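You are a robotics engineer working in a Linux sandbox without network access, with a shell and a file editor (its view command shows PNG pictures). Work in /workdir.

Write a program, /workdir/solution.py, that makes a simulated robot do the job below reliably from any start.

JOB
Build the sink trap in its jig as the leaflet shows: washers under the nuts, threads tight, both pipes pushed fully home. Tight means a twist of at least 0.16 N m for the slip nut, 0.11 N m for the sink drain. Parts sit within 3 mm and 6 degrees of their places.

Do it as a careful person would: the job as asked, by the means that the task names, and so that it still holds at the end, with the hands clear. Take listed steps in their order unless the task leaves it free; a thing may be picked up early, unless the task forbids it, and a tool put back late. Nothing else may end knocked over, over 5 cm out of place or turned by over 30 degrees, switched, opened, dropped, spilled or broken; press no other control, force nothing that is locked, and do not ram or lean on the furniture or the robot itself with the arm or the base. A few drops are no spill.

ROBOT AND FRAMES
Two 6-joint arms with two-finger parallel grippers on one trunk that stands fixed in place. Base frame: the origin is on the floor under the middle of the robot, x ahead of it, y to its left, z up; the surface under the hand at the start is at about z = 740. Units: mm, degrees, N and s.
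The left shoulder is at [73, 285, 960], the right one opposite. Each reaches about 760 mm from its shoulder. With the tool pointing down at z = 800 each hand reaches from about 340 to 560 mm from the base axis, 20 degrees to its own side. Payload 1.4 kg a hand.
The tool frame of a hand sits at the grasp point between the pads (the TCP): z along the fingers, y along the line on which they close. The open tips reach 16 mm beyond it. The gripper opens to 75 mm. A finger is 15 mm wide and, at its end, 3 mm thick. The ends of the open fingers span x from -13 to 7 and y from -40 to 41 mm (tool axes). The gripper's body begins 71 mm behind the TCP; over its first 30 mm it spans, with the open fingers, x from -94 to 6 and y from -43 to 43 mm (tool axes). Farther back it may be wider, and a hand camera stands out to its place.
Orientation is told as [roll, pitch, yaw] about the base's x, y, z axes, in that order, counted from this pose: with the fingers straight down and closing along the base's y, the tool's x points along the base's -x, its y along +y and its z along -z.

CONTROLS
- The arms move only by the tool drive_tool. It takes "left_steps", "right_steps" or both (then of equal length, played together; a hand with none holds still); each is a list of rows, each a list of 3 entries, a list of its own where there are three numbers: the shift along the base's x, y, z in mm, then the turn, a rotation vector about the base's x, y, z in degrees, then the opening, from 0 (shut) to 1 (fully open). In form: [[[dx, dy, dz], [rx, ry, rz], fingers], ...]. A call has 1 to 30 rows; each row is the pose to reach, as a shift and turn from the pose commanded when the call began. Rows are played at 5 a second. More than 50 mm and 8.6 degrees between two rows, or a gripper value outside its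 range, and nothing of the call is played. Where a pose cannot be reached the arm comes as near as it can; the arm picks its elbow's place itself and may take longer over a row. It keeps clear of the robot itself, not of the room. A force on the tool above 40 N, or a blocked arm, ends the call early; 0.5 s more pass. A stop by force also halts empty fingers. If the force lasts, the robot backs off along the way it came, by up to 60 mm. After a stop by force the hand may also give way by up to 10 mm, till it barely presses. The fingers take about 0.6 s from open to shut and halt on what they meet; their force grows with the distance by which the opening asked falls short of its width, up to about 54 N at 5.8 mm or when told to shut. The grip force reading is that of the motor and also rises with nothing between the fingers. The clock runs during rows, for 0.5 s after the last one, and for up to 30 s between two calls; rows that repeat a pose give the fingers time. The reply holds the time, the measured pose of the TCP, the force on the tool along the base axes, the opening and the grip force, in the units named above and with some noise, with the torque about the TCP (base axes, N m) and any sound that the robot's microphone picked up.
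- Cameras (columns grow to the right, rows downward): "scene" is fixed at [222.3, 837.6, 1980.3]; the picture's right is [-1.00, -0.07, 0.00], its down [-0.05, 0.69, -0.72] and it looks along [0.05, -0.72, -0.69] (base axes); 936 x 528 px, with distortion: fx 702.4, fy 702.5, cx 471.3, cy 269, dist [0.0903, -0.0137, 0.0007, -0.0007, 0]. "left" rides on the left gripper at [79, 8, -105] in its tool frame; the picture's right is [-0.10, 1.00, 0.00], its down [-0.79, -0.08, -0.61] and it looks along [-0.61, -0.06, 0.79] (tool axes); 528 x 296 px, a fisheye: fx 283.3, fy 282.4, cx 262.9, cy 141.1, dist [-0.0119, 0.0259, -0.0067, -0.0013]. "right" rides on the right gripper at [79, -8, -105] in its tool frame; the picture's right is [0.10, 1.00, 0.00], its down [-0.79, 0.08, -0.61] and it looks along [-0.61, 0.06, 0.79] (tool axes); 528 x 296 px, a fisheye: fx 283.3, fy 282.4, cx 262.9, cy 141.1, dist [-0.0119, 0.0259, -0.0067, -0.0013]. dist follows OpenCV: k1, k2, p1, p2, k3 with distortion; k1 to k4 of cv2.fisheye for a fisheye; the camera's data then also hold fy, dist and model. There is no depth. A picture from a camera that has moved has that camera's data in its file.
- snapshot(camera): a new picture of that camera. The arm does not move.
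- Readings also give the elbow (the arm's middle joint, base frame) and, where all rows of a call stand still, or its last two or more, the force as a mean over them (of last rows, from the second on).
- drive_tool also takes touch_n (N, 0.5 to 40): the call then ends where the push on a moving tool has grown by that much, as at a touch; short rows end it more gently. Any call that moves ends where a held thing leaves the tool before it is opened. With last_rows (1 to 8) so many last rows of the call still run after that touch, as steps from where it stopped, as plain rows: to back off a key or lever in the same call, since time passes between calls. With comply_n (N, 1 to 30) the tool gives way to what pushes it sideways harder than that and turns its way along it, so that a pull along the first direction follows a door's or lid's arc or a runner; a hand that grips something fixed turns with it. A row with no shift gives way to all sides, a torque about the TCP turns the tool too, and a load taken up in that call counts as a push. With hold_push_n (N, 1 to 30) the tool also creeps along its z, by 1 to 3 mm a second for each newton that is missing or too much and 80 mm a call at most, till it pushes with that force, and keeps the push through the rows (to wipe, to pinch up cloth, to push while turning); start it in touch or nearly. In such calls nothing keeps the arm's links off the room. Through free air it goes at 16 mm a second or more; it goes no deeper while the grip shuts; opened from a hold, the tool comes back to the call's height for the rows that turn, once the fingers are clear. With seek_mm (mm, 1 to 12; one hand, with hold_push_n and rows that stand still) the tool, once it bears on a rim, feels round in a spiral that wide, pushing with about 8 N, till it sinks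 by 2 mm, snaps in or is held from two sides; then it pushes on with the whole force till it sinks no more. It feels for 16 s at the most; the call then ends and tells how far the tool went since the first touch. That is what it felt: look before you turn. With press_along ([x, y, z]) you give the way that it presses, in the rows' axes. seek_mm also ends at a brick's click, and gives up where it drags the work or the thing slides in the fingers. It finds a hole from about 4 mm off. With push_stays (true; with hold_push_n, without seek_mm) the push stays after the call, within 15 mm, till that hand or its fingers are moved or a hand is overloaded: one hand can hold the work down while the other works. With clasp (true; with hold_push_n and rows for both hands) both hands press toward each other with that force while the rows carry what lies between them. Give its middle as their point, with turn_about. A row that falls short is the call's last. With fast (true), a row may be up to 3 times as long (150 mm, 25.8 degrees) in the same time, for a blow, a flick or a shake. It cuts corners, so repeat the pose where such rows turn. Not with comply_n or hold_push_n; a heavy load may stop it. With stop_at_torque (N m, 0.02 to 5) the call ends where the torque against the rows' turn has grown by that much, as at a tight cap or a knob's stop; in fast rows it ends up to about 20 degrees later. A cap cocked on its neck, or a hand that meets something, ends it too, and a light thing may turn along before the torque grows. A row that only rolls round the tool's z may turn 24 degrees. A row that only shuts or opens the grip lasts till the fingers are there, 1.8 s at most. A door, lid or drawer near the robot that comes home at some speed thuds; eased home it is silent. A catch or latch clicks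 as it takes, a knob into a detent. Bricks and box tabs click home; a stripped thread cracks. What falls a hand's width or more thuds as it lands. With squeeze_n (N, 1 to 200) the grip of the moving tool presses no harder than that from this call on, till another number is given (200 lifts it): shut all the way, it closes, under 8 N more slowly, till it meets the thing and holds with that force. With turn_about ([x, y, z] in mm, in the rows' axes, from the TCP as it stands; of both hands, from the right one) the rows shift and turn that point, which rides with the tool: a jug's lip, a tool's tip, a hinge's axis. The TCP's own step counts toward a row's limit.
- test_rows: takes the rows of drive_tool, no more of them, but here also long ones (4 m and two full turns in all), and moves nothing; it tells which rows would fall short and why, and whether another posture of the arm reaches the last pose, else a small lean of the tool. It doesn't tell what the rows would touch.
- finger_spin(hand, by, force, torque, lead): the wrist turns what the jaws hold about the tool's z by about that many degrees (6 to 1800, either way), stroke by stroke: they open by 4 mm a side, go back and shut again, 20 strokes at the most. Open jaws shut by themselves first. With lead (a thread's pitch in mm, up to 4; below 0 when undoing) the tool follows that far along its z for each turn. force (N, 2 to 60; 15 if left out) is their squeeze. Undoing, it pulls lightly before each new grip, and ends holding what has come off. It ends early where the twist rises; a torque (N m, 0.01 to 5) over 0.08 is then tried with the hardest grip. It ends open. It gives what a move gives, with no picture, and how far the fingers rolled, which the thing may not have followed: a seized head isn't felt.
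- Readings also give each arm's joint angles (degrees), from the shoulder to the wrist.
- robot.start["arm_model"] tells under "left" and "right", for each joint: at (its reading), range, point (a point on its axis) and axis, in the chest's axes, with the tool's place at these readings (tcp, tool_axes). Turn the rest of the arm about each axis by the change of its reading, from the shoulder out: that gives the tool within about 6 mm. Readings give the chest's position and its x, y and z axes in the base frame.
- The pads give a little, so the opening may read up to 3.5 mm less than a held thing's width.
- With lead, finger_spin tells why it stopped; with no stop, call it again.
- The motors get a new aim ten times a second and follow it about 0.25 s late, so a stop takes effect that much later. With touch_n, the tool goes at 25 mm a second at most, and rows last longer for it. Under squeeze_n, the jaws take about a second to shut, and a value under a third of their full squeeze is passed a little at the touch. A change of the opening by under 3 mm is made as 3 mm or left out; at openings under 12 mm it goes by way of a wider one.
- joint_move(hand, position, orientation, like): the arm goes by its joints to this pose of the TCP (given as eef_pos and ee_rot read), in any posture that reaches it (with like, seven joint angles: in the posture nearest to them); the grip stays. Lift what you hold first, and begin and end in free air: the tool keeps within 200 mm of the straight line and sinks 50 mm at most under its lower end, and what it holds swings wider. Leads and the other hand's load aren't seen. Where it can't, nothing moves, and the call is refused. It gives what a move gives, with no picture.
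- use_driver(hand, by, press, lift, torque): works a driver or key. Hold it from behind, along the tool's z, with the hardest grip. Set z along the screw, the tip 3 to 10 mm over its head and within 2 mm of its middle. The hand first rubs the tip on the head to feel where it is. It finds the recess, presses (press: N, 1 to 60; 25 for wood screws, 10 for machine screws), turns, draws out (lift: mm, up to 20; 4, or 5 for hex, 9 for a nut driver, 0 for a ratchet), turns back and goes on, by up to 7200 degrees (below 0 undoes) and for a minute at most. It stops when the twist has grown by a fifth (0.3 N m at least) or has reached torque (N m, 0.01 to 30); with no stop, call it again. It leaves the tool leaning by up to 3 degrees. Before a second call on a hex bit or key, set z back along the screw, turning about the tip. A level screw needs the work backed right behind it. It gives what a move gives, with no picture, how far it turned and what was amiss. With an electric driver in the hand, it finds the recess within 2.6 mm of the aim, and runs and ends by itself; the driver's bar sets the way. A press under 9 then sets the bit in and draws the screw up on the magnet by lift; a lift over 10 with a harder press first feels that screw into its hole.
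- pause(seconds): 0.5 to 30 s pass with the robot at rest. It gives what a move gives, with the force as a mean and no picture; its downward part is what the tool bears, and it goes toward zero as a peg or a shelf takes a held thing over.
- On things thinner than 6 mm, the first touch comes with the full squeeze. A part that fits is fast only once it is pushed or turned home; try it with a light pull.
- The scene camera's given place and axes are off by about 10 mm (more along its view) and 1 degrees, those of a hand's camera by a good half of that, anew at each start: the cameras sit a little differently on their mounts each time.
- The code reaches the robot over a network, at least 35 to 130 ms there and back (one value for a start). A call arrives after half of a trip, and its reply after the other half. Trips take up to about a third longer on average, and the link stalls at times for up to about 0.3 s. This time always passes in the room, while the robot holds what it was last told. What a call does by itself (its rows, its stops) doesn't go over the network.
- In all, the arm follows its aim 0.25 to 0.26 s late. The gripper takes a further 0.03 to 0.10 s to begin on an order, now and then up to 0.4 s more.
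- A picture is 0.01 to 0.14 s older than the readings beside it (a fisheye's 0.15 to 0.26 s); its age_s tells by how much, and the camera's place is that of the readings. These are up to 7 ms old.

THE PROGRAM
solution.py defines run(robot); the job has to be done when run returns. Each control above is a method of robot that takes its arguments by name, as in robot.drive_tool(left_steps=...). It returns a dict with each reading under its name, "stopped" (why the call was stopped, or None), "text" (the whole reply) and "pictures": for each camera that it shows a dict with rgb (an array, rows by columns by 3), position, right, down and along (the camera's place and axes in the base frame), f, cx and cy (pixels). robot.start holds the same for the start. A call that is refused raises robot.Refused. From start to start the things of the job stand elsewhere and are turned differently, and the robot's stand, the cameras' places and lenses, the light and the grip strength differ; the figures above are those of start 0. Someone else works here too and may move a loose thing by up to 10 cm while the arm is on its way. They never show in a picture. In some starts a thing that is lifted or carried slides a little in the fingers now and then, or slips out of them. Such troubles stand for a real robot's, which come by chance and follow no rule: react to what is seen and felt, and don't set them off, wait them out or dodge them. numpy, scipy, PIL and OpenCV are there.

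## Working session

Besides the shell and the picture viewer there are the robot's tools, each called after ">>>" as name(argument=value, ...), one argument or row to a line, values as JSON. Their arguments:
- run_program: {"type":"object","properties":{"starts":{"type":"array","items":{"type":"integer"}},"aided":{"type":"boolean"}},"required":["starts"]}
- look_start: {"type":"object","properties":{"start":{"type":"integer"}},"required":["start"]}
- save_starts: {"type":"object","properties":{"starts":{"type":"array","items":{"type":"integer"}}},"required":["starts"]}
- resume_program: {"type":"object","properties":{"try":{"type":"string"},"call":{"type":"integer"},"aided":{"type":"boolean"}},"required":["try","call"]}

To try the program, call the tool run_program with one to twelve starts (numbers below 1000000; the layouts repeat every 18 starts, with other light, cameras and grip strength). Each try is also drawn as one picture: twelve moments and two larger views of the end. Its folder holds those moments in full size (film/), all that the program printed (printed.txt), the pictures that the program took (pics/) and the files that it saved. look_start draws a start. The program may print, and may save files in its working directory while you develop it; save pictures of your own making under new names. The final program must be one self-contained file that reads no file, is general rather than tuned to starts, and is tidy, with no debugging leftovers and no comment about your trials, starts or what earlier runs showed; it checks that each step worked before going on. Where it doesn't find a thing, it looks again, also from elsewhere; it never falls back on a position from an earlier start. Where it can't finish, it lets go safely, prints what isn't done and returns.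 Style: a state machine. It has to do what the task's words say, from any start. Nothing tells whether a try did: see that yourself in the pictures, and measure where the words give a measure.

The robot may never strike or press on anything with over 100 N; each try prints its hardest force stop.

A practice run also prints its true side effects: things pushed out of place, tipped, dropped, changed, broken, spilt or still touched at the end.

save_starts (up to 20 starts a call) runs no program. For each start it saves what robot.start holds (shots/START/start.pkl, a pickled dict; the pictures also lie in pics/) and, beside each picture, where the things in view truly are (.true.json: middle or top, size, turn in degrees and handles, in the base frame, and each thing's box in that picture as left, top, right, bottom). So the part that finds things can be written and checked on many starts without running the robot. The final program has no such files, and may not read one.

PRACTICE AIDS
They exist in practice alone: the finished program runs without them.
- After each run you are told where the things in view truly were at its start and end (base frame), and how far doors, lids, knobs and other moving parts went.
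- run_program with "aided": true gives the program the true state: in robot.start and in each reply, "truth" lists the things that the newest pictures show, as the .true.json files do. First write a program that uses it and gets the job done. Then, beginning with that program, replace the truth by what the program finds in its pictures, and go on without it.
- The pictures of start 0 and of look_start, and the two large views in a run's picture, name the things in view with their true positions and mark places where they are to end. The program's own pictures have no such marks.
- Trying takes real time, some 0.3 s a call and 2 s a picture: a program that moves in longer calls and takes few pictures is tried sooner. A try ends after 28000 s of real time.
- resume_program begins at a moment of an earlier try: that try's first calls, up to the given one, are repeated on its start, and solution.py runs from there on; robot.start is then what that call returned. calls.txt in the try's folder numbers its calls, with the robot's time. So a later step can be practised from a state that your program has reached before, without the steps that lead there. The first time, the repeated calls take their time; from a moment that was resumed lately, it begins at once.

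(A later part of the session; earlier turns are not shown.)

```bash
cd /workdir; ls; wc -l src/*.py; cat solution.py; cat dev/core.py; cat dev/ck.py; cat dev/ed.py
```

```text
bak
dev
pics
runs
shots
solution.py
src
start0
   148 src/a_geom.py
   188 src/b_shapes.py
   266 src/c_vision.py
    57 src/d_hand.py
    95 src/e_kin.py
   286 src/f_arm.py
    68 src/g_models.py
   108 src/h_calibrate.py
   224 src/i_find.py
   141 src/j_space.py
   130 src/k_parts.py
   376 src/m_bench.py
   196 src/n_route.py
    97 src/o_gauge.py
   173 src/p_handle.py
   423 src/q_mate.py
   306 src/r_job.py
  3282 total
import sys; sys.path.insert(0,'/workdir/dev')
from ck import *
def run(robot): drive(robot,until=lambda j,s:R[0].last.get('time',0)>3300 or j.troubles[j.part]>5)
import glob,os,pickle,json,time
for _f in sorted(glob.glob('/workdir/src/*.py')): exec(compile(open(_f).read(),_f,'exec'))
from lib import grid,show,zoom
np.set_printoptions(precision=2,suppress=True,linewidth=200)
def draw(pic,items,k=2,gain=1.,box=None,flip=True):
    """items: (outline, T) or (uv array, colour)"""
    im=cv2.resize(pic.rgb,None,fx=k,fy=k,interpolation=cv2.INTER_CUBIC)
    im=(255*np.clip(im/255.*gain,0,1)**.75).astype(np.uint8)
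    for it in items:
        if isinstance(it[0],Outline):
            o,T=it
            if o.count<8: continue
            o.seek(T,2); e,w=o.errors(T,1.5); pts=zip(o.uv,[(0,255,0) if g else (255,0,0) for g in (abs(e)<1.2)&(w>.1)])
        else: pts=[(u,it[1]) for u in it[0]]
        for u,c in pts: cv2.circle(im,tuple(int(round(((a+.5)*k-.5)*16)) for a in u),14 if k>2 else 10,c,-1,cv2.LINE_AA,4)
    if box is not None:
        (cx,cy),w,h=box; x0=int(np.clip(cx-w/2,0,pic.width-w)); y0=int(np.clip(cy-h/2,0,pic.height-h)); im=im[y0*k:(y0+h)*k,x0*k:(x0+w)*k]
    return np.ascontiguousarray(im[::-1,::-1]) if flip and pic.fisheye else im
from scipy.spatial import cKDTree
def refine_dims(make,D,views,free,its=4,prior=(20,20,20,5,5,5),reach=2.5,sd=2.,others=None,spacing=2.):
    """views: list of [pic,T]; T updated in place"""
    for it in range(its):
        sh=make(**D); sh2=[make(**{**D,k:D[k]+.1}) for k in free]
        H=np.eye(len(free))/sd**2; g=np.zeros(len(free)); sup=[]; es=[]
        for v in views:
            p,U=v[:2]; ot=v[2] if len(v)>2 else ()
            o=Outline(p,sh,U,ot,spacing=spacing)
            if o.count<10: continue
            x,_=fit(lambda x:[U@nudge(x)],[o],prior,(reach,2)); U=v[1]=U@nudge(x)
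            o=Outline(p,sh,U,ot,spacing=spacing); sup.append(o.support(U)); o.seek(U,reach); e,w=o.errors(U,reach*.4); es.append(e[w>.3])
            eye=inv(U)[:3,3]; uv=p.project(apply(U,o.points))
            dn=lambda Q:np.sum((p.project(apply(U,Q))-uv)*o.normal,1)
            Jp=np.stack([dn(apply(nudge(1e-3*a),o.points))*1e3 for a in np.eye(6)],1); Jd=[]
            for s2 in sh2:
                Q,A=s2.edges(eye,.25); d,i=cKDTree(np.hstack([Q,A*3])).query(np.hstack([o.points,o.along*3]))
                dd=Q[i]-o.points; dd-=o.along*np.sum(dd*o.along,1)[:,None]
                Jd.append(np.where(d<.6,dn(o.points+dd),0)/.1)
            Jd=np.stack(Jd,1); A=Jp.T@(Jp*w[:,None])+np.diag(1/np.square(prior)); B=Jp.T@(Jd*w[:,None]); K=np.linalg.solve(A,B)
            H+=Jd.T@(Jd*w[:,None])-B.T@K; g+=Jd.T@(e*w)-K.T@(Jp.T@(e*w))
        dx=-np.linalg.solve(H,g)
        for k,d in zip(free,dx): D[k]=round(float(D[k]+np.clip(d*1.3,-1,1)),2)
        print('support %.3f rms %.3f'%(np.mean(sup),np.concatenate(es).std()),{k:D[k] for k in free})
    print('sd',dict(zip(free,np.sqrt(np.diag(np.linalg.inv(H))).round(2).tolist())))
    return D
NOTES={}
def note(kind,*a):
    if kind in NOTES: NOTES[kind](*a)
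from core import *
import io,sys,core,traceback
SH={k:v for k,v in globals().items() if isinstance(v,Shape)}
class P(pickle.Pickler):
    def persistent_id(s,o):
        if o is s.robot: return 'robot'
        if isinstance(o,Shape): return next((k for k,v in SH.items() if v is o),None)
class Gone: pass
class U(pickle.Unpickler):
    def find_class(s,m,n):
        try: return super().find_class(m,n)
        except AttributeError: return Gone
    def persistent_load(s,k): return s.robot if k=='robot' else SH[k]
def save(o,robot,name):
    with open(name,'wb') as f: p=P(f); p.robot=robot; p.dump(o)
def restore(name,robot=None):
    with open(name,'rb') as f: u=U(f); u.robot=robot; return u.load()
class Proxy:
    def __init__(s,robot,n=0): s.r,s.n,s.start,s.Refused,s.last,s.truth=robot,n,robot.start,robot.Refused,robot.start,None
    def __getattr__(s,k):
        def f(**a):
            s.n+=1; r=getattr(s.r,k)(**a)
            if k!='snapshot': s.last=r
            if r.get('truth'): s.truth=r['truth']
            if r.get('stopped'): log('STOPPED',k,r['stopped'])
            for key in r:
                if 'out of reach' in key: log('REACH',key,r[key])
                if 'sound' in key.lower() or 'heard' in key.lower(): log('SOUND',key,r[key])
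            return r
        return f
R=[None]
def log(*a):
    with open('log.txt','a') as f: print('%d'%(R[0].n if R[0] else 0),*[round(float(x),2) if isinstance(x,(float,np.floating)) else x for x in a],file=f)
def desc(m):
    if m.kind=='pass': return 'pass>%s z%d'%(m.arm.name[0],apply(m.grip,PAD)[2])
    return '%s %s z%d t%d j3=%d o%d'%(m.kind,m.arm.name[0],apply(m.grip,PAD)[2],angle_between(m.tool[:3,2],-UP),m.arm.links.joints(m.tool)[2],m.opening-m.width)+' above'*bool(m.from_above)
def n_gauge(g,pic,outs,poses,x):
    log('#gauge',g.arm.name[0],' '.join('%s %.2f/%d'%(t.name.split()[-1],s,o.count) for (t,s),o in zip(g.support.items(),outs)),'drift',x[:6].round(1),*[w for t,v in zip(g.doubts,x[6:].reshape(-1,6)) for w in (t.name.split()[-1],v.round(1))])
    os.makedirs('g',exist_ok=True); c=copy.copy(pic); c.arm=None
    with open('g/%d.pkl'%(R[0].n if R[0] else 0),'wb') as f: pickle.dump((c,[(t.name,T) for t,T in zip(g.support,poses)]),f)
    cv2.imwrite('g/%d.jpg'%(R[0].n if R[0] else 0),draw(pic,list(zip(outs,poses)),3,box=((263,120),300,230))[...,::-1])
def n_spotted(p,s,T,pic):
    log('  spotted',p.name,s,difference(p.pose@shift(p.shape.middle),T@shift(p.shape.middle)).round(1))
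    os.makedirs('g',exist_ok=True); c=copy.copy(pic); c.arm=None; U=inv(pic.pose)@T
    with open('g/%d.pkl'%R[0].n,'wb') as f: pickle.dump((c,[('before',inv(pic.pose)@p.pose),(p.name,U)]),f)
    cv2.imwrite('g/%d.jpg'%R[0].n,draw(pic,[(Outline(pic,p.shape,U),U)],3,box=((263,120),300,230))[...,::-1])
NOTES.update(gauge=n_gauge,reached=lambda a,left,d:log('  reached',left,d.round(1)),closed=lambda a,w:log('  closed',a.opening,w,R[0].last[a.name+'_grip_force']),
    spotted=n_spotted,plan=lambda p,ms:log('PLAN',p.name,' | '.join(map(desc,ms)) if ms else None),log=log)
def checkpoint(job,state):
    keep=job.bench.pictures; job.bench.pictures=keep if state=='take_stock' else []
    save((job,state),R[0],'ck_%d_%s.pkl'%(R[0].n,state)); job.bench.pictures=keep
def begin(robot,ck=None):
    """ck: (try, call)"""
    if ck is None or 'time' not in robot.start or robot.start['time']==0:
        R[0]=Proxy(robot); job=Job(R[0]); return job,job.survey
    R[0]=Proxy(robot,ck[1]); f=sorted(glob.glob('/workdir/runs/%s*/ck_%d_*.pkl'%ck),key=os.path.getmtime)[-1 if len(ck)<3 else ck[2]]
    job,state=restore(f,R[0]); refresh(job,robot); return job,getattr(job,state,None)
def machine(job,state,until=lambda job,state:False):
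    while state:
        checkpoint(job,state.__name__); log('STATE',state.__name__,job.part.name if job.part else '','t=%.0f cpu=%.0f'%(R[0].last.get('time',0),time.process_time()))
        if until(job,state.__name__): return state
        try: state=state()
        except Trouble as e: log('TROUBLE',e); return None
        except Exception: log('CRASH',traceback.format_exc(-3)); return None

def refresh(job,robot):
    """bring a checkpoint up to the present code"""
    b=job.bench; new=Job(Proxy(robot)); nb=new.bench
    for o,n in [(job,new),(b,nb)]+list(zip(b.arms,nb.arms)):
        for k,v in n.__dict__.items(): o.__dict__.setdefault(k,v)
    for o in b.parts:
        if 'pose' in o.__dict__: o.local=o.__dict__.pop('pose'); o.was=o.fitted; o.fitted=False
    for o in b.parts:
        if o.__dict__.pop('was',False): o.mark(True,o.local)
    m=dict(zip([nb.jig]+nb.parts,[b.jig]+b.parts))
    for o,n in zip(b.parts,nb.parts):
        for k,v in n.__dict__.items():
            if k not in ('pose','local','fitted') and not (k in KEEP and k in o.__dict__): o.__dict__[k]=m.get(v,v) if isinstance(v,Thing) else v
KEEP=('base','done','fast','last_seen','play')
def n_lag(a,slid):
    with open('lag.txt','a') as f: print(a.side,a.held.weight if a.held else -1,*a.q.round(2),*(a.way*slid),*(a.command-a.q).round(2),file=f)
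NOTES.update(lag=n_lag)
def n_mate(m,what):
    a=m.arm; log('  ',what,'depth %.1f side %.1f tilt %.1f'%m.offset(),'F',a.force.round(0),'roll %.1f'%m.bench.parts[0].deviation()[4])
NOTES.update(mate=n_mate,path=lambda a,p,room,slope:slope<.15 and log('  path',a.name,len(p),room,slope))
def fit_state(part):
    return as_nudge(inv(likeness(part,part.goal(),part.pose))@part.pose).round(1)

def wrench(a,point,way=0.):
    """force and torque that the tool exerts, from the leads"""
    J=a.links.jacobian(a.joints(),point); A=np.hstack([np.degrees(J[:3].T)/1000,J[3:].T])
    return np.linalg.solve(A,STIFFNESS*(a.command-a.q-a.balance(a.q)-way*a.band(a.q)))

def tru(part):
    """true centre, yaw, tilt of the nearest thing of this name; and the believed one"""
    key=part.name.split()[-1]; c=[t for t in (R[0].truth or []) if t['name'].split()[-1]==key]
    if not c: return 'unseen'
    ref=apply(part.goal(),part.shape.middle) if isinstance(part,Part) else part.middle
    t=min(c,key=lambda t:norm(np.array(t['centre'])-ref)); return '%s %s y%d t%d'%(key,' '.join('%d'%x for x in t['centre']),t['yaw'],t['tilt'])
def lead_read(a):
    r=R[0].last; J=a.links.jacobian(a.q,a.links.tool(a.q)[:3,3])
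    return -(np.degrees(np.array(r[a.name+'_contact_force'])@J[:3])/1000+np.array(r[a.name+'_torque'])@J[3:])/STIFFNESS

NOTES.update(released=lambda m,s:log('  released',s,fit_state(m.part),tru(m.part)))
def auto(robot,run):
    """the checkpoint of that run whose time is the robot's"""
    t=robot.start.get('time',0); best=None
    for d in glob.glob('/workdir/runs/%s*'%run):
        if not os.path.exists(d+'/calls.txt') or os.path.abspath(d)==os.getcwd(): continue
        for l in open(d+'/calls.txt'):
            w=l.split()
            if len(w)>2 and w[0].isdigit() and abs(float(w[1])-t)<.3 and glob.glob('%s/ck_%s_*'%(d,w[0])): best=(os.path.basename(d),int(w[0]))
    return best

class Halt(BaseException): pass
UNTIL=[None]
def n_state(job,state):
    name=state.__name__; checkpoint(job,name)
    log('STATE',name,job.part.name if job.part else '','t=%.0f cpu=%.0f'%(R[0].last.get('time',0),time.process_time()))
    if UNTIL[0] and UNTIL[0](job,name): raise Halt
def n_stock(b):
    log('STOCK',' '.join('%s:%s'%(p.name.split()[-1][:5],'?' if p.pose is None else '%d,%d,%d/%d'%(*p.middle,angle_between(p.pose[:3,2],UP))) for p in [b.board]+b.parts if not getattr(p,'fitted',0)))
NOTES.update(state=n_state,stock=n_stock,watched=lambda p,n:log('#watched',n,fit_state(p)),
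    examined=lambda p:log('EXAMINED',p.name,'%.1f %.1f %.1f'%p.misfit(),'bend',fit_state(p.base if 0 else next(q for q in [p,getattr(p,'base',0),getattr(p.base,'base',0),getattr(getattr(p.base,'base',0),'base',0)] if q.name=='trap bend')),tru(p)))
def drive(robot,ck=None,until=None,state=None,prepare=None):
    job,first=begin(robot,ck); UNTIL[0]=until
    if prepare: prepare(job)
    try: job.run(getattr(job,state) if state else first)
    except Halt: log('HALT')
    except Exception: log('CRASH',traceback.format_exc(-4))
    return job
def sub(f,*pairs):
    p='/workdir/src/'+f if '/' not in f else f; s=open(p).read()
    for a,b in zip(pairs[::2],pairs[1::2]):
        assert s.count(a)==1,(f,s.count(a),a[:70])
        s=s.replace(a,b)
    open(p,'w').write(s)
```

```bash
cd /workdir; cat src/q_mate.py
```

```text
# ---------------------------------------------------------------- fitting a part

NEAR_THREAD = -11.5


def wrist_lever(arm, q):
    """How far, horizontally, the fingertips are from the wrist."""
    frames = arm.links.frames(q)
    return np.linalg.norm((frames[-1] - frames[3])[..., :2, 3], axis=-1)


class Mating:
    """A hand that brings the part in it to its place. Depths count along the way in, and are zero at home."""

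    def __init__(self, bench, part, move):
        self.bench, self.part, self.move, self.arm = bench, part, move, move.arm
        self.like = move.tool @ inv(move.grip)
        self.gauge, self.near = Gauge(bench, self.arm, part.base), False
        self.aside, self.slant = np.zeros(3), IDENTITY

    def home(self):
        return likeness(self.part, self.part.goal(), self.like)

    def way(self):
        return self.home()[:3, :3] @ self.part.way

    def pose(self):
        return self.arm.tool() @ self.arm.hold

    def mouth(self):
        return apply(self.pose(), self.part.mouth)

    def offset(self):
        """The part's depth, how far it is off to the side, and its tilt."""
        off, way = self.mouth() - apply(self.home(), self.part.mouth) - self.aside, self.way()
        return off @ way, norm(np.cross(off, way)), angle_between(self.pose()[:3, :3] @ self.part.way, way)

    def tool_at(self, depth):
        """The tool's pose with the part at a depth, set aside and slanted as is wanted at present."""
        home = self.home()
        return shift(depth * self.way() + self.aside) @ about(apply(home, self.part.mouth), self.slant) @ home @ inv(self.arm.hold)

    def aim(self, across, along):
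        part = self.part
        return Aim(apply(self.arm.hold, part.mouth), self.way(), across, along, tilt=1.5, spin=8.0 if part.is_round else 1.5)

    def hover(self, depth, across, along):
        return self.arm.settle(self.tool_at(depth), self.aim(across, along))

    def advance(self, depth, force=0.0, step=2.5, across=0.5, along=0.7, patience=2):
        """Work the part in by taps till it is at a depth or goes no farther. Returns the depth reached."""
        arm, aim, idle = self.arm, self.aim(across, along), 0
        deepest = here = self.offset()[0]
        while here < depth - 0.5 and idle < patience:
            miss, point = aim.miss(arm.tool(), self.tool_at(min(depth + along, here + step)))
            stopped = arm.tap(arm.best_change(miss, point, aim.weights), arm.load_for(point, force * self.way()), free=False)
            checked(stopped, 'fitting the ' + self.part.name)
            here = self.offset()[0]
            idle, deepest = 0 if here > deepest + 0.4 else idle + 1, max(deepest, here)
            note('mate', self, 'advance %.0f' % force)
        return here

    def look(self, touched=False):
        support = self.gauge.look(touched)
        note('mate', self, 'look')
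        if is_empty(self.arm) or support[self.part] < 0.3:
            raise Trouble('the %s has slipped' % self.part.name)

    def bring(self):
        bench, arm = self.bench, self.arm
        bench.park(arm.other)
        bench.go(arm, arm.links.joints(self.tool_at(-self.part.run)))
        self.near, arm.heard = True, ''
        for again in (False, True, True):
            self.look(again)
            if self.gauge.sees_trap():
                return
        raise Trouble('the %s is not to be seen' % self.part.base.name)

    def misses_seal(self):
        """Whether the seal that belongs under the part has gone."""
        seal = self.part.seal
        return self.gauge.in_view.get(seal, 0) > 40 and self.gauge.support[seal] < 0.15

    def line_up(self, across, short=3.0):
        """Bring the part to just short of where it goes in."""
        if self.offset()[0] < -self.part.entry - short - 6:
            self.hover(-self.part.entry - short - 4, 1.2, 2.5)
            self.look()
        for _ in range(3):
            self.hover(-self.part.entry - short, across, 1.8)
            self.look()
            if self.offset()[1] < 1.4 * across:
                break

    def enter(self, across, least):
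        """Get the part `least` mm into its opening. Whenever it lands on the rim, try a little to one side."""
        inside = least - self.part.entry
        outward = self.across_view()
        for ahead, beside in ((0, 0), (0, 0), (1, 0), (-1, 0), (0, 0.7), (0, -0.7), (1.8, 0), (-1.8, 0), (1, 0.7), (-1, -0.7), (1, -0.7), (-1, 0.7)):
            self.aside = ahead * outward + beside * np.cross(self.way(), outward)
            self.line_up(across)
            for along in (2.0, 1.0):
                self.advance(inside + 1.5, step=4.0, across=across, along=along)
                self.look(True)
                if self.offset()[0] > inside:
                    return
                if self.offset()[1] > 1.6 * across:
                    break
        raise Trouble('the %s does not go in' % self.part.name)

    def across_view(self):
        """The direction across the way in that leads away from the camera; along it the camera judges worst."""
        ray = self.mouth() - (self.arm.tool() @ self.arm.seat)[:3, 3]
        return unit(ray - ray @ self.way() * self.way())

    def pose_for(self, aside, lead, depth):
        """Set the part aside and slant it, so that the edge toward `lead` goes ahead by as many degrees as that is long."""
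        self.aside, self.slant = aside, turn(np.cross(lead, self.way()))
        return self.tool_at(depth)

    def wriggle(self, steps, push):
        """Shake the part through poses, given as for pose_for, of which the last is a straight one."""
        goals, forces = [self.pose_for(*step) for step in steps], [push * self.way()] * len(steps)
        checked(self.arm.shake(goals, self.mouth(), forces), 'fitting the ' + self.part.name)
        self.look(True)

    def hook_on(self, push):
        """Get a ring over the end of a pipe, which leaves it less play than the camera can make out.

        It comes slanted and set aside, so that its leading edge passes outside the pipe. Then it is drawn back till
        that edge lies against the pipe, and righted.
        """
        arm, entry, sides = self.arm, self.part.entry, np.outer((1, -1), self.across_view())
        Q = arm.links.joints(np.array([self.pose_for(2.5 * side, 12 * side, -entry - 4) for side in sides]))
        room = gaps(arm_balls(arm, Q, hand_balls(arm.side, arm.opening)), self.bench.obstacles(arm))
        side = sides[np.argmin(posture_cost(Q, -90) + 10 * np.maximum(8 - room, 0) - 20 * sides[:, 2])]
        note('log', 'hook', side @ sides[0], side, room, joint_margin(Q))
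        self.pose_for(2.5 * side, 12 * side, -entry)
        self.line_up(0.8, 7.0)
        self.advance(0.5 - entry, step=3.0, across=0.8, along=1.0)
        steps = ((2.5, 12, 1), (1, 12, 3), (-1, 11, 4), (-2.5, 8, 5), (-2, 4, 7), (-1, 0, 9), (0, 0, 11))
        self.wriggle([(aside * side, slant * side, depth - entry) for aside, slant, depth in steps], push)

    def rock_on(self, depth, push, slants):
        """Till a ring has come to a depth, rock it round and round, so that it slips off the rim that it may sit on."""
        for slant in slants:
            here, ahead = self.offset()[0], self.across_view()
            if here < depth:
                note('log', 'rock', slant)
                sides = [0 * ahead] + [apply(turn(angle * self.way()), ahead) for angle in range(0, 360, 72)] + [0 * ahead]
                self.wriggle([(-0.3 * slant * side, slant * side, here + 4) for side in sides], push)
        return self.offset()[0] > depth

    def work_in(self):
        """Get a pipe through nut and washer, which leave it less play than the camera can make out.

        It is set down leaning outward, so that one edge dips into the nut, and is then rubbed outward till that edge
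        meets the wall of the hole. Under its push the bend rolls outward to its stop, and stays there.
        Where the pipe sticks, it is rubbed and rocked to and fro, in both directions by turns.
        """
        arm, bend, side = self.arm, self.part.base, np.sign(self.part.place[0, 3])
        outward, sideways = side * bend.goal()[:3, 0], side * bend.goal()[:3, 1]
        self.aside, self.slant = -2.5 * outward, turn((ROLL + 5 - side * bend.deviation()[4]) * sideways)
        self.line_up(1.0, 6.0)
        self.advance(3 - self.part.entry, step=4.0, across=1.0, along=1.5)
        self.look(True)
        self.aside, depth, idle = np.zeros(3), self.offset()[0], 0
        while depth < -5 and idle < 6:
            lean = np.interp(depth, (-32, -26, -20), (5, 2.5, -1.5)) * sideways
            rolled = about(apply(bend.pose, bend.pivot), turn((ROLL - side * bend.deviation()[4]) * sideways))
            rubs = np.outer((0, 2, 4, 4, 0), (depth < -21) * outward)
            if idle:
                rubs = np.outer((-2, -4, -1, 2, 4, 1, 0), outward if idle % 2 else sideways)
            goals = []
            for rub in rubs:
                self.slant = turn(lean + 0.6 * (idle > 0) * np.cross(UP, rub))
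                goals.append(rolled @ self.tool_at(depth + 8))
            checked(arm.shake(goals, self.mouth(), rubs + (3 + idle) * self.way()), 'fitting the ' + self.part.name)
            note('log', 'shaken', idle)
            self.look(True)
            depth, idle = self.offset()[0], 0 if self.offset()[0] > depth + 2 else idle + 1
        self.slant = IDENTITY

    def confirm(self, depth):
        self.look(True)
        if self.offset()[0] < depth:
            raise Trouble('the %s sticks on its way in' % self.part.name)

    def back_out(self):
        """Draw the part away again, unless it may have caught its thread and would take the trap along."""
        if not self.near or self.arm.held is not self.part:
            return
        if self.part.how == SCREWED_ON and self.offset()[0] > NEAR_THREAD and self.offset()[1] < 5:
            self.keep_hold()
        else:
            self.arm.glide(shift(min(-self.part.run - self.offset()[0], 0) * self.way()) @ self.arm.tool(), pace=6)

    def keep_hold(self):
        """Count the part as standing in the trap, with the hand still on it."""
        self.arm.relax()
        self.part.mark(True, spun(shift(self.offset()[0] * self.way()) @ self.home(), self.pose()))
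        self.arm.held = None

    def release(self):
        """Let go, and watch where the part comes to rest."""
        arm, part = self.arm, self.part
        arm.relax()
        part.mark(True, self.pose())
        arm.grip(self.move.opening)
        arm.held = None
        gauge = Gauge(self.bench, arm, part, DROPPED)
        for distance in (15.0, BACK_OFF - 15.0):
            checked(arm.glide(drawn_back(arm.tool(), distance)), 'leaving the ' + part.name)
            support = gauge.look()[part]
        note('released', self, support)


class Grasp:
    """A hand at a part that is already in the trap. Spins are degrees about the part's axis, counted from `grip`."""
    PLAY = 13.0
    FIRM, TIGHT = 0.24, 0.36  # N m, as read with the friction of the joints

    def __init__(self, bench, part, arm, grip, width, stroke=0.0):
        self.bench, self.part, self.arm, self.grip, self.width, self.stroke = bench, part, arm, grip, width, stroke
        self.bend, self.gauge = bench.parts[0], Gauge(bench, arm, part)

    @classmethod
    def best(cls, bench, part, strokes=(0,)):
        """The grasp with which a hand can most easily bear down on the part, and turn it by one of the strokes."""
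        options, pads = [], apply(part.grips, [PAD])[:, 0]
        for arm in bench.arms:
            obstacles = bench.obstacles(arm, part, as_parked=True)
            tools = part.pose @ part.spins @ part.grips[:, None]
            Q = arm.links.joints(tools)
            costs = posture_cost(Q, 8) + 0.02 * travel(arm.q, Q) + 0.15 * wrist_lever(arm, Q) + bench.distaste(arm, Q)
            costs += 4 * np.maximum(6 - joint_margin(arm.links.joints(drawn_back(tools))), 0)
            costs += (part.grip_costs + 2 * np.hypot(pads[:, 0], pads[:, 1]))[:, None]
            costs[part.grip_costs > 100] = np.inf
            for g in np.flatnonzero(np.isfinite(costs).any(1)):
                reached = np.isfinite(costs[g])
                room = gaps(arm_balls(arm, Q[g, reached], hand_balls(arm.side, part.widths[g] + cls.PLAY)), obstacles)
                costs[g, reached] += np.where(room > 2.0, 4 * np.maximum(7 - room, 0), np.inf)
            for stroke in strokes:
                worst = np.max([np.roll(costs, k, 1) for k in range(stroke // 10 + 1)], 0) + 3000 / max(stroke, 10)
                g, s = np.unravel_index(np.argmin(worst), worst.shape)
                options.append((worst[g, s], arm, part.spins[s] @ part.grips[g], part.widths[g], stroke))
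        cost, *grasp = min(options, key=lambda option: option[0])
        note('log', 'grasp', cost, grasp[0].name, angle_between((part.pose @ grasp[1])[:3, 2], -UP), *grasp[2:])
        if np.isinf(cost):
            raise Trouble('there is no room to take hold of the ' + part.name)
        return cls(bench, part, *grasp)

    def tool_at(self, spin=0.0):
        return self.part.pose @ rot_z(spin) @ self.grip

    def swing_to(self, spin, force=None):
        checked(self.arm.glide(self.tool_at(spin), 16.0, inv(self.grip)[:3, 3], force), 'turning the ' + self.part.name)

    def come(self):
        """Bring the open hand round the part: straight, if it is close by and nothing is in the way."""
        bench, arm = self.bench, self.arm
        for hand in bench.arms:
            if self.part.distance(apply(hand.tool(), [PAD]))[0] < 35:
                hand.grip(min(hand.opening + self.PLAY, FULL_OPENING))
                way = arm.links.joints(np.array([blend(hand.tool(), self.tool_at(), share) for share in np.linspace(0.2, 1, 8)]))
                balls = arm_balls(arm, way, hand_balls(arm.side, self.width + self.PLAY))
                if hand is arm and joint_margin(way).min() > 2 and gaps(balls, bench.obstacles(arm)).min() > 1.0:
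                    return
                checked(hand.glide(drawn_back(hand.tool())), 'leaving the ' + self.part.name)
        bench.park(arm.other)
        stand_off(bench, Move('hold', arm, self.tool_at(), opening=self.width + self.PLAY))
        self.gauge.look(True)
        checked(arm.glide(drawn_back(self.tool_at(), 20)), 'reaching for the ' + self.part.name)
        arm.settle(drawn_back(self.tool_at(), 20), Aim(PAD, arm.tool()[:3, 2], across=2.5, along=4.0, tilt=3.0))
        self.gauge.look()

    def take_hold(self, squeeze):
        arm = self.arm
        arm.grip(self.width + self.PLAY)
        self.swing_to(0.0)
        if self.gauge.look(True)[self.part] < 0.3:
            raise Trouble('the %s is not to be seen between the fingers' % self.part.name)
        arm.settle(self.tool_at(), Aim(PAD, across=2.5, along=2.0, tilt=3.0, spin=10.0 if self.part.is_round else 2.0), tries=5)
        arm.grip(0.0, squeeze)
        if not max(self.width - 7, 1.5) < arm.opening < self.width + 4:
            raise Trouble('the fingers did not close on the ' + self.part.name)

    def turn(self, stroke, squeeze, push):
        """Make one stroke down the thread. Returns the twist that it took."""
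        self.take_hold(squeeze)
        for spin in np.linspace(0, -stroke, (stroke + 49) // 50 + 1)[1:]:
            self.swing_to(spin, -push * UP)
            twist = self.arm.torque[2]
            note('log', 'stroke', spin, 'depth', self.part.misfit()[0], 'twist', self.arm.torque[2], 'w', self.arm.opening)
            if twist > self.FIRM:
                break
        self.arm.relax()
        return twist

    def screw_down(self):
        """Turn the part, with a squeeze under which the fingers slip on a tight one. Returns whether it has got tight."""
        twists = self.part.twists
        for turned in range(0, 1700 + 4 * self.stroke, self.stroke):
            firm = [twist for twist in twists[-4:] if twist > self.FIRM]
            if len(firm) == 4 or (len(firm) > 1 and max(firm) > self.TIGHT):
                return True
            if firm:
                twists.append(self.turn(20, 17.0 * 1.3 ** (len(firm) - 1), 0.0))
            else:
                twists.append(self.turn(self.stroke, 17.0, 2.5 * (turned < 500 or self.part.misfit()[0] < -4)))
        return False

    def watch_roll(self):
        """The bend rolls in the jig when the hand moves what is fixed to it; work out how far it has."""
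        centre, axis = apply(self.bend.pose, self.bend.pivot), self.bench.jig.pose[:3, 1]
        was, now = (np.cross(apply(tool, PAD) - centre, axis) for tool in (self.tool_at(), self.arm.tool()))
        self.bend.pose = about(centre, swing(was, now)) @ self.bend.pose
        self.look()

    def look(self):
        """Look at the part while the fingers are shut on it."""
        self.gauge.look(True)
        self.grip = inv(self.part.pose) @ self.arm.tool()

    def align(self):
        """Turn the part about its axis till it points the right way."""
        arm, part = self.arm, self.part
        for _ in range(5):
            spin = as_nudge(inv(part.place) @ part.local)[5]
            note('log', 'spin', spin)
            if abs(spin) < 0.8:
                break
            arm.settle(self.tool_at(-spin), Aim(inv(self.grip)[:3, 3], across=1.0, along=2.0, tilt=2.0, spin=0.6), tries=4)
            part.pose = spun(part.pose, arm.tool() @ inv(self.grip))
            self.watch_roll()

    def push(self):
        """Push the part down ever harder, the hardest pushes only briefly. Returns whether it has snapped home."""
        arm, part = self.arm, self.part
        for force in np.arange(4.0, 41.0, 4.0):
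            snapped = any('snap' in hand.heard for hand in self.bench.arms)
            command = arm.pressing(apply(part.pose, 15 * UP), -force * part.pose[:3, 2])
            if arm.can_keep(command):
                arm.play(np.linspace(arm.command, command, 4)[1:])
            elif not snapped:
                arm.play([command, command, arm.command], rest=0)
            note('log', 'push', force, arm.can_keep(command), arm.force.round(0), arm.torque, part.misfit()[0], difference(self.tool_at(), arm.tool()).round(1))
            if snapped:
                break
            if force in (8.0, 16.0):
                self.watch_roll()
        arm.relax(rows=5)
        if any('snap' in hand.heard for hand in self.bench.arms):
            part.make_fast()
        self.watch_roll()
        return part.fast

    def straighten(self):
        """Stand the trap upright in the jig."""
        arm, bend = self.arm, self.bend
        for _ in range(4):
            lean = turn_vector(swing(bend.pose[:3, 2], bend.goal()[:3, 2]))
            roll = lean @ self.bench.jig.pose[:3, 1]
            note('log', 'roll', roll, norm(lean))
            if abs(roll) < 0.7:
                break
            goal = about(apply(bend.pose, bend.pivot), turn(lean)) @ arm.tool()
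            arm.settle(goal, Aim(PAD, across=1.0, along=1.0, tilt=2.0), tries=5)
            self.watch_roll()

    def slide_home(self):
        """Move the part along its way in, to its place."""
        arm, part = self.arm, self.part
        for _ in range(4):
            along, way, before = part.misfit()[0], part.pose[:3, :3] @ part.way, apply(arm.tool(), PAD)
            note('log', 'slide', along)
            if abs(along) < 0.6:
                break
            arm.settle(shift(-along * way) @ arm.tool(), Aim(PAD, way, across=1.0, along=0.5, tilt=2.0), tries=5)
            part.pose = shift((apply(arm.tool(), PAD) - before) @ way * way) @ part.pose
            self.look()

    def take_out(self):
        """Count the part as being in the hand again, and draw it out of the trap."""
        arm, part = self.arm, self.part
        away = -(part.run + part.misfit()[0]) * part.goal()[:3, :3] @ part.way
        part.mark(False, part.pose)
        arm.held, arm.hold, arm.width = part, inv(arm.tool()) @ part.pose, self.width
        checked(arm.glide(shift(away) @ arm.tool(), pace=6), 'taking out the ' + part.name)

    def let_go(self):
        self.arm.grip(self.width + self.PLAY)
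        checked(self.arm.glide(drawn_back(self.arm.tool())), 'leaving the ' + self.part.name)
        self.gauge.look(True)


def take_grasp(bench, part, squeeze):
    grasp = Grasp.best(bench, part)
    grasp.come()
    grasp.take_hold(squeeze)
    grasp.look()
    return grasp


def watch(bench, part, doubt):
    """Look at a fitted part from two sides. Returns whether it was to be seen."""
    if not part.could_be_there():
        part.local = likeness(part, part.place, part.local)
    eyes, seen, local = [], 0, part.local
    for _ in range(4):
        arm = bench.aim_at(part.middle, eyes, square_to=part.pose[:3, 2] * (part.how == SLID_ON))
        if arm is not None:
            eyes.append((arm.tool() @ arm.seat)[:3, 3])
            if Gauge(bench, arm, part, doubt * 0.6 ** seen).look()[part] > 0.45 and part.could_be_there():
                seen, local = seen + 1, part.local
            note('watched', part, seen)
            part.local = local
        if seen == 2:
            break
    return seen > 0
```

```bash
cd /workdir; cat src/r_job.py
```

```text
# ---------------------------------------------------------------- the job, as a state machine

class Job:
    """Each state is a method that returns the next state. Trouble in any of them leads to `recover`."""
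    PATIENCE = 9

    def __init__(self, robot):
        self.bench = Bench(robot)
        self.part = self.mating = self.move = self.trouble = None
        self.aside, self.thread_known, self.inspections = False, False, 0
        self.troubles, self.in_the_way = collections.Counter(), []

    def run(self, state):
        while state:
            note('state', self, state)
            try:
                state = state()
            except Trouble as trouble:
                note('log', 'TROUBLE', trouble)
                self.trouble = trouble
                self.troubles[self.part] += 1
                state = self.recover if self.troubles[self.part] < self.PATIENCE else self.give_up

    # -- finding things

    def survey(self):
        """Find the jig, and by it how the arms and their cameras truly stand."""
        bench = self.bench
        for arm in sorted(bench.arms, key=lambda arm: abs(arm.tool()[1, 3])):
            arm.jump(PARKED)
        bench.pictures += bench.sweep(Arm.look, offset=-7.0 * (self.troubles[None] % 3))
        bench.find_jig()
        for arm in bench.arms:
            bench.study_jig(arm)
        bench.recalibrate()
        for picture in bench.pictures:
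            bench.label(picture)
        return self.take_stock

    def take_stock(self):
        bench = self.bench
        bench.take_stock(bench.calibrated_pictures())
        bench.pictures = []
        if bench.missing():
            bench.take_stock(bench.sweep(bench.look, offset=-10.0))
        note('stock', bench)
        return self.foresee

    def foresee(self):
        """Note the parts that have to be moved aside before the trap is built."""
        bench = self.bench
        self.in_the_way = [part for part in bench.loose_parts()[::-1] if bench.is_on_site(part) or will_be_barred(bench, part)]
        note('log', 'IN THE WAY', [part.name for part in self.in_the_way])
        return self.choose

    def search(self):
        """Look for the part where it was last seen, and all over the table."""
        bench, part = self.bench, self.part
        pictures = [] if part.last_seen is None else bench.look_at(part.last_seen, 3, near=250.0)
        bench.take_stock(pictures + bench.sweep(bench.look, offset=bench.chance.uniform(-15, 5)))
        note('stock', bench)
        self.thread_known &= part.shape is not TAILPIECE
        if part.pose is not None:
            return self.plan
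        if part is bench.due():
            part.mark(True, part.goal())
        raise Trouble('the %s was not found' % part.name)

    def look_for_thread(self):
        find_thread(self.bench, self.part)
        self.thread_known = True
        return self.plan

    # -- getting a part to the trap

    def choose(self):
        """Turn to the next part of the leaflet, or to one that lies in its way."""
        bench = self.bench
        due = bench.due()
        if due is None:
            return self.inspect
        first = [part for part in [arm.held for arm in bench.arms] + self.in_the_way if part not in (None, due) and not part.fitted]
        self.part, self.aside, bench.shunned = (first + [due])[0], bool(first), []
        return self.examine if self.part.fitted else self.plan

    def plan(self):
        bench, part = self.bench, self.part
        if part.pose is None:
            return self.search
        if part.shape is TAILPIECE and not (self.thread_known or self.aside or bench.holder(part)):
            return self.look_for_thread
        moves = find_route(bench, part, self.aside)
        note('plan', part, moves)
        if not moves:
            return self.make_room
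        self.move = moves[0]
        return self.bring if self.move.kind == 'place' else self.handle

    def make_room(self):
        """There is no way to handle the part. See whether there would be with a neighbour out of the way."""
        bench, part = self.bench, self.part
        if bench.holder(part):
            set_down(bench, bench.holder(part))
            raise Trouble('the %s was held awkwardly' % part.name)
        for other in bench.neighbours(part):
            if self.troubles[other] < 3 and find_route(bench, other, True) and find_route(bench, part, self.aside, [other]):
                self.part, self.aside = other, True
                return self.plan
        if self.aside:
            return self.leave_be
        raise Lost(part)

    def leave_be(self):
        self.in_the_way = [part for part in self.in_the_way if part is not self.part]
        return self.choose

    def handle(self):
        {'pick': pick, 'pass': hand_over, 'put': put}[self.move.kind](self.bench, self.part, self.move)
        return self.leave_be if self.aside and self.move.kind == 'put' else self.plan

    def bring(self):
        self.mating = Mating(self.bench, self.part, self.move)
        self.mating.bring()
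        if self.mating.misses_seal():
            self.part.seal.done = False
            raise Trouble('the %s has gone from under the %s' % (self.part.seal.name, self.part.name))
        return {CRADLED: self.cradle, DROPPED_IN: self.drop_in, SCREWED_ON: self.set_on_thread, PUSHED_IN: self.insert,
                SLID_ON: self.slide_on}[self.part.how]

    # -- fitting it

    def cradle(self):
        mating = self.mating
        mating.line_up(1.0)
        for depth in (-30, -5):
            checked(mating.arm.glide(mating.tool_at(depth)), 'lowering the ' + self.part.name)
        for force in (0, 6):
            mating.advance(3, force, across=1.0)
        mating.confirm(-4)
        mating.release()
        return self.examine

    def drop_in(self):
        mating = self.mating
        mating.enter(0.5, min(0.73 * self.part.entry, 5))
        mating.advance(0.5, 0.5)
        mating.release()
        return self.examine

    def set_on_thread(self):
        mating = self.mating
        if self.part.shape is NUT:
            mating.enter(0.5, self.part.entry + NEAR_THREAD - 0.5)
        else:
            mating.hook_on(2.0)
        mating.rock_on(-8.3, 3.0, (5, 7))
        for force in (0, 4):
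            mating.advance(0, force)
        mating.confirm(NEAR_THREAD)
        mating.keep_hold()
        return self.tighten

    def tighten(self):
        bench, part = self.bench, self.part
        grasp = Grasp.best(bench, part, strokes=(30, 50, 70, 90, 120, 150))
        grasp.come()
        if grasp.screw_down():
            part.make_fast()
        grasp.let_go()
        if part.fast:
            return self.examine
        if max(part.twists) < Grasp.FIRM and part.misfit()[0] < -8:
            return self.take_out
        raise Trouble('the %s does not get tight' % part.name)

    def insert(self):
        mating = self.mating
        mating.work_in()
        mating.confirm(-12)
        mating.keep_hold()
        return self.push_home

    def push_home(self):
        grasp = take_grasp(self.bench, self.part, 200.0)
        if not self.part.is_round:
            grasp.align()
        if not grasp.push():
            raise Trouble('the %s does not go home' % self.part.name)
        grasp.straighten()
        grasp.let_go()
        return self.examine

    def slide_on(self):
        mating = self.mating
        mating.hook_on(0.5)
        if not mating.rock_on(4 - self.part.entry, 0.5, (7, 10)):
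            raise Trouble('the %s does not go on' % self.part.name)
        for depth in (-15, -1):
            mating.advance(depth, patience=3)
            mating.look(True)
        mating.confirm(-18)
        mating.release()
        return self.examine

    # -- checking it and setting it right

    def examine(self):
        """Look at the fitted part, and decide what it still needs."""
        part = self.part
        self.mating = None
        if not part.fast and not watch(self.bench, part, DROPPED):
            part.lose(part.middle)
            raise Trouble('the %s is not in the trap' % part.name)
        along, across, angle = part.misfit()
        note('examined', part)
        if part.how == SLID_ON and abs(along) > 1.2:
            return self.shift_flange
        if part.how == SCREWED_ON and not part.fast:
            return self.tighten
        if part.how == PUSHED_IN and not part.fast:
            return self.push_home
        if part.how in (CRADLED, DROPPED_IN) and (abs(along) > 2.7 or across > 2.7 or angle > 5.5 + 1.5 * (part.how == CRADLED)):
            return self.take_out
        part.done = True
        return self.choose

    def shift_flange(self):
        self.troubles[self.part] += 1
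        grasp = take_grasp(self.bench, self.part, 10.0)
        grasp.slide_home()
        grasp.let_go()
        return self.examine if self.troubles[self.part] < self.PATIENCE else self.give_up

    def take_out(self):
        take_grasp(self.bench, self.part, self.part.squeeze).take_out()
        raise Trouble('the %s did not sit right' % self.part.name)

    def inspect(self):
        """Look at the whole trap, which may have come to lean, and at the flange, which may have slid."""
        bend, flange = self.bench.part(BEND), self.bench.part(FLANGE)
        self.inspections += 1
        self.part = bend
        watch(self.bench, bend, bend.play)
        note('examined', bend)
        if abs(bend.deviation()[4]) > 1.3 + 0.1 * self.inspections and self.inspections < 7:
            return self.stand_upright
        self.part = flange
        watch(self.bench, flange, flange.play)
        note('examined', flange)
        return self.shift_flange if abs(flange.misfit()[0]) > 1.3 and self.inspections < 8 else self.finish

    def stand_upright(self):
        bench = self.bench
        grasp = take_grasp(bench, bench.part(DRAIN if self.troubles[self.part] % 2 else WALL_ARM), 20.0)
        grasp.straighten()
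        grasp.let_go()
        return self.inspect

    # -- when things go wrong, and the end

    def recover(self):
        """Get the hands clear and see what they still hold."""
        bench, part = self.bench, self.part
        for arm in bench.arms:
            if travel(arm.joints(), PARKED) > 60:
                bench.shunned.append((arm, arm.joints()))
                arm.relax()
            if arm.held and is_empty(arm):
                arm.held = part.lose(apply(arm.tool(), PAD))
        if self.mating:
            self.mating, mating = None, self.mating
            mating.back_out()
        for arm in sorted(bench.arms, key=lambda arm: arm.held is not None):
            retreat(bench, arm)
        for arm in bench.arms:
            if arm.held and not sees_hold(bench, arm):
                set_down(bench, arm)
        if part is None:
            return self.take_stock if bench.jig.pose is not None else self.survey
        if isinstance(self.trouble, Lost) and part.pose is not None and not bench.holder(part):
            part.lose(part.middle)
        if part is not bench.due() and not self.aside:
            return self.choose
        return self.examine if part.fitted else self.plan

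    def give_up(self):
        for arm in self.bench.arms:
            for step in (arm.relax, lambda: retreat(self.bench, arm), lambda: arm.held and set_down(self.bench, arm)):
                with contextlib.suppress(Trouble):
                    step()
        print('Gave up: %s.' % self.trouble)
        return self.finish

    def finish(self):
        for arm in self.bench.arms:
            with contextlib.suppress(Trouble):
                self.bench.park(arm)
        left = [part.name for part in self.bench.parts if not part.done]
        print('Not done: %s.' % ', '.join(left) if left else 'The trap is built.')


def run(robot):
    job = Job(robot)
    job.run(job.survey)
```

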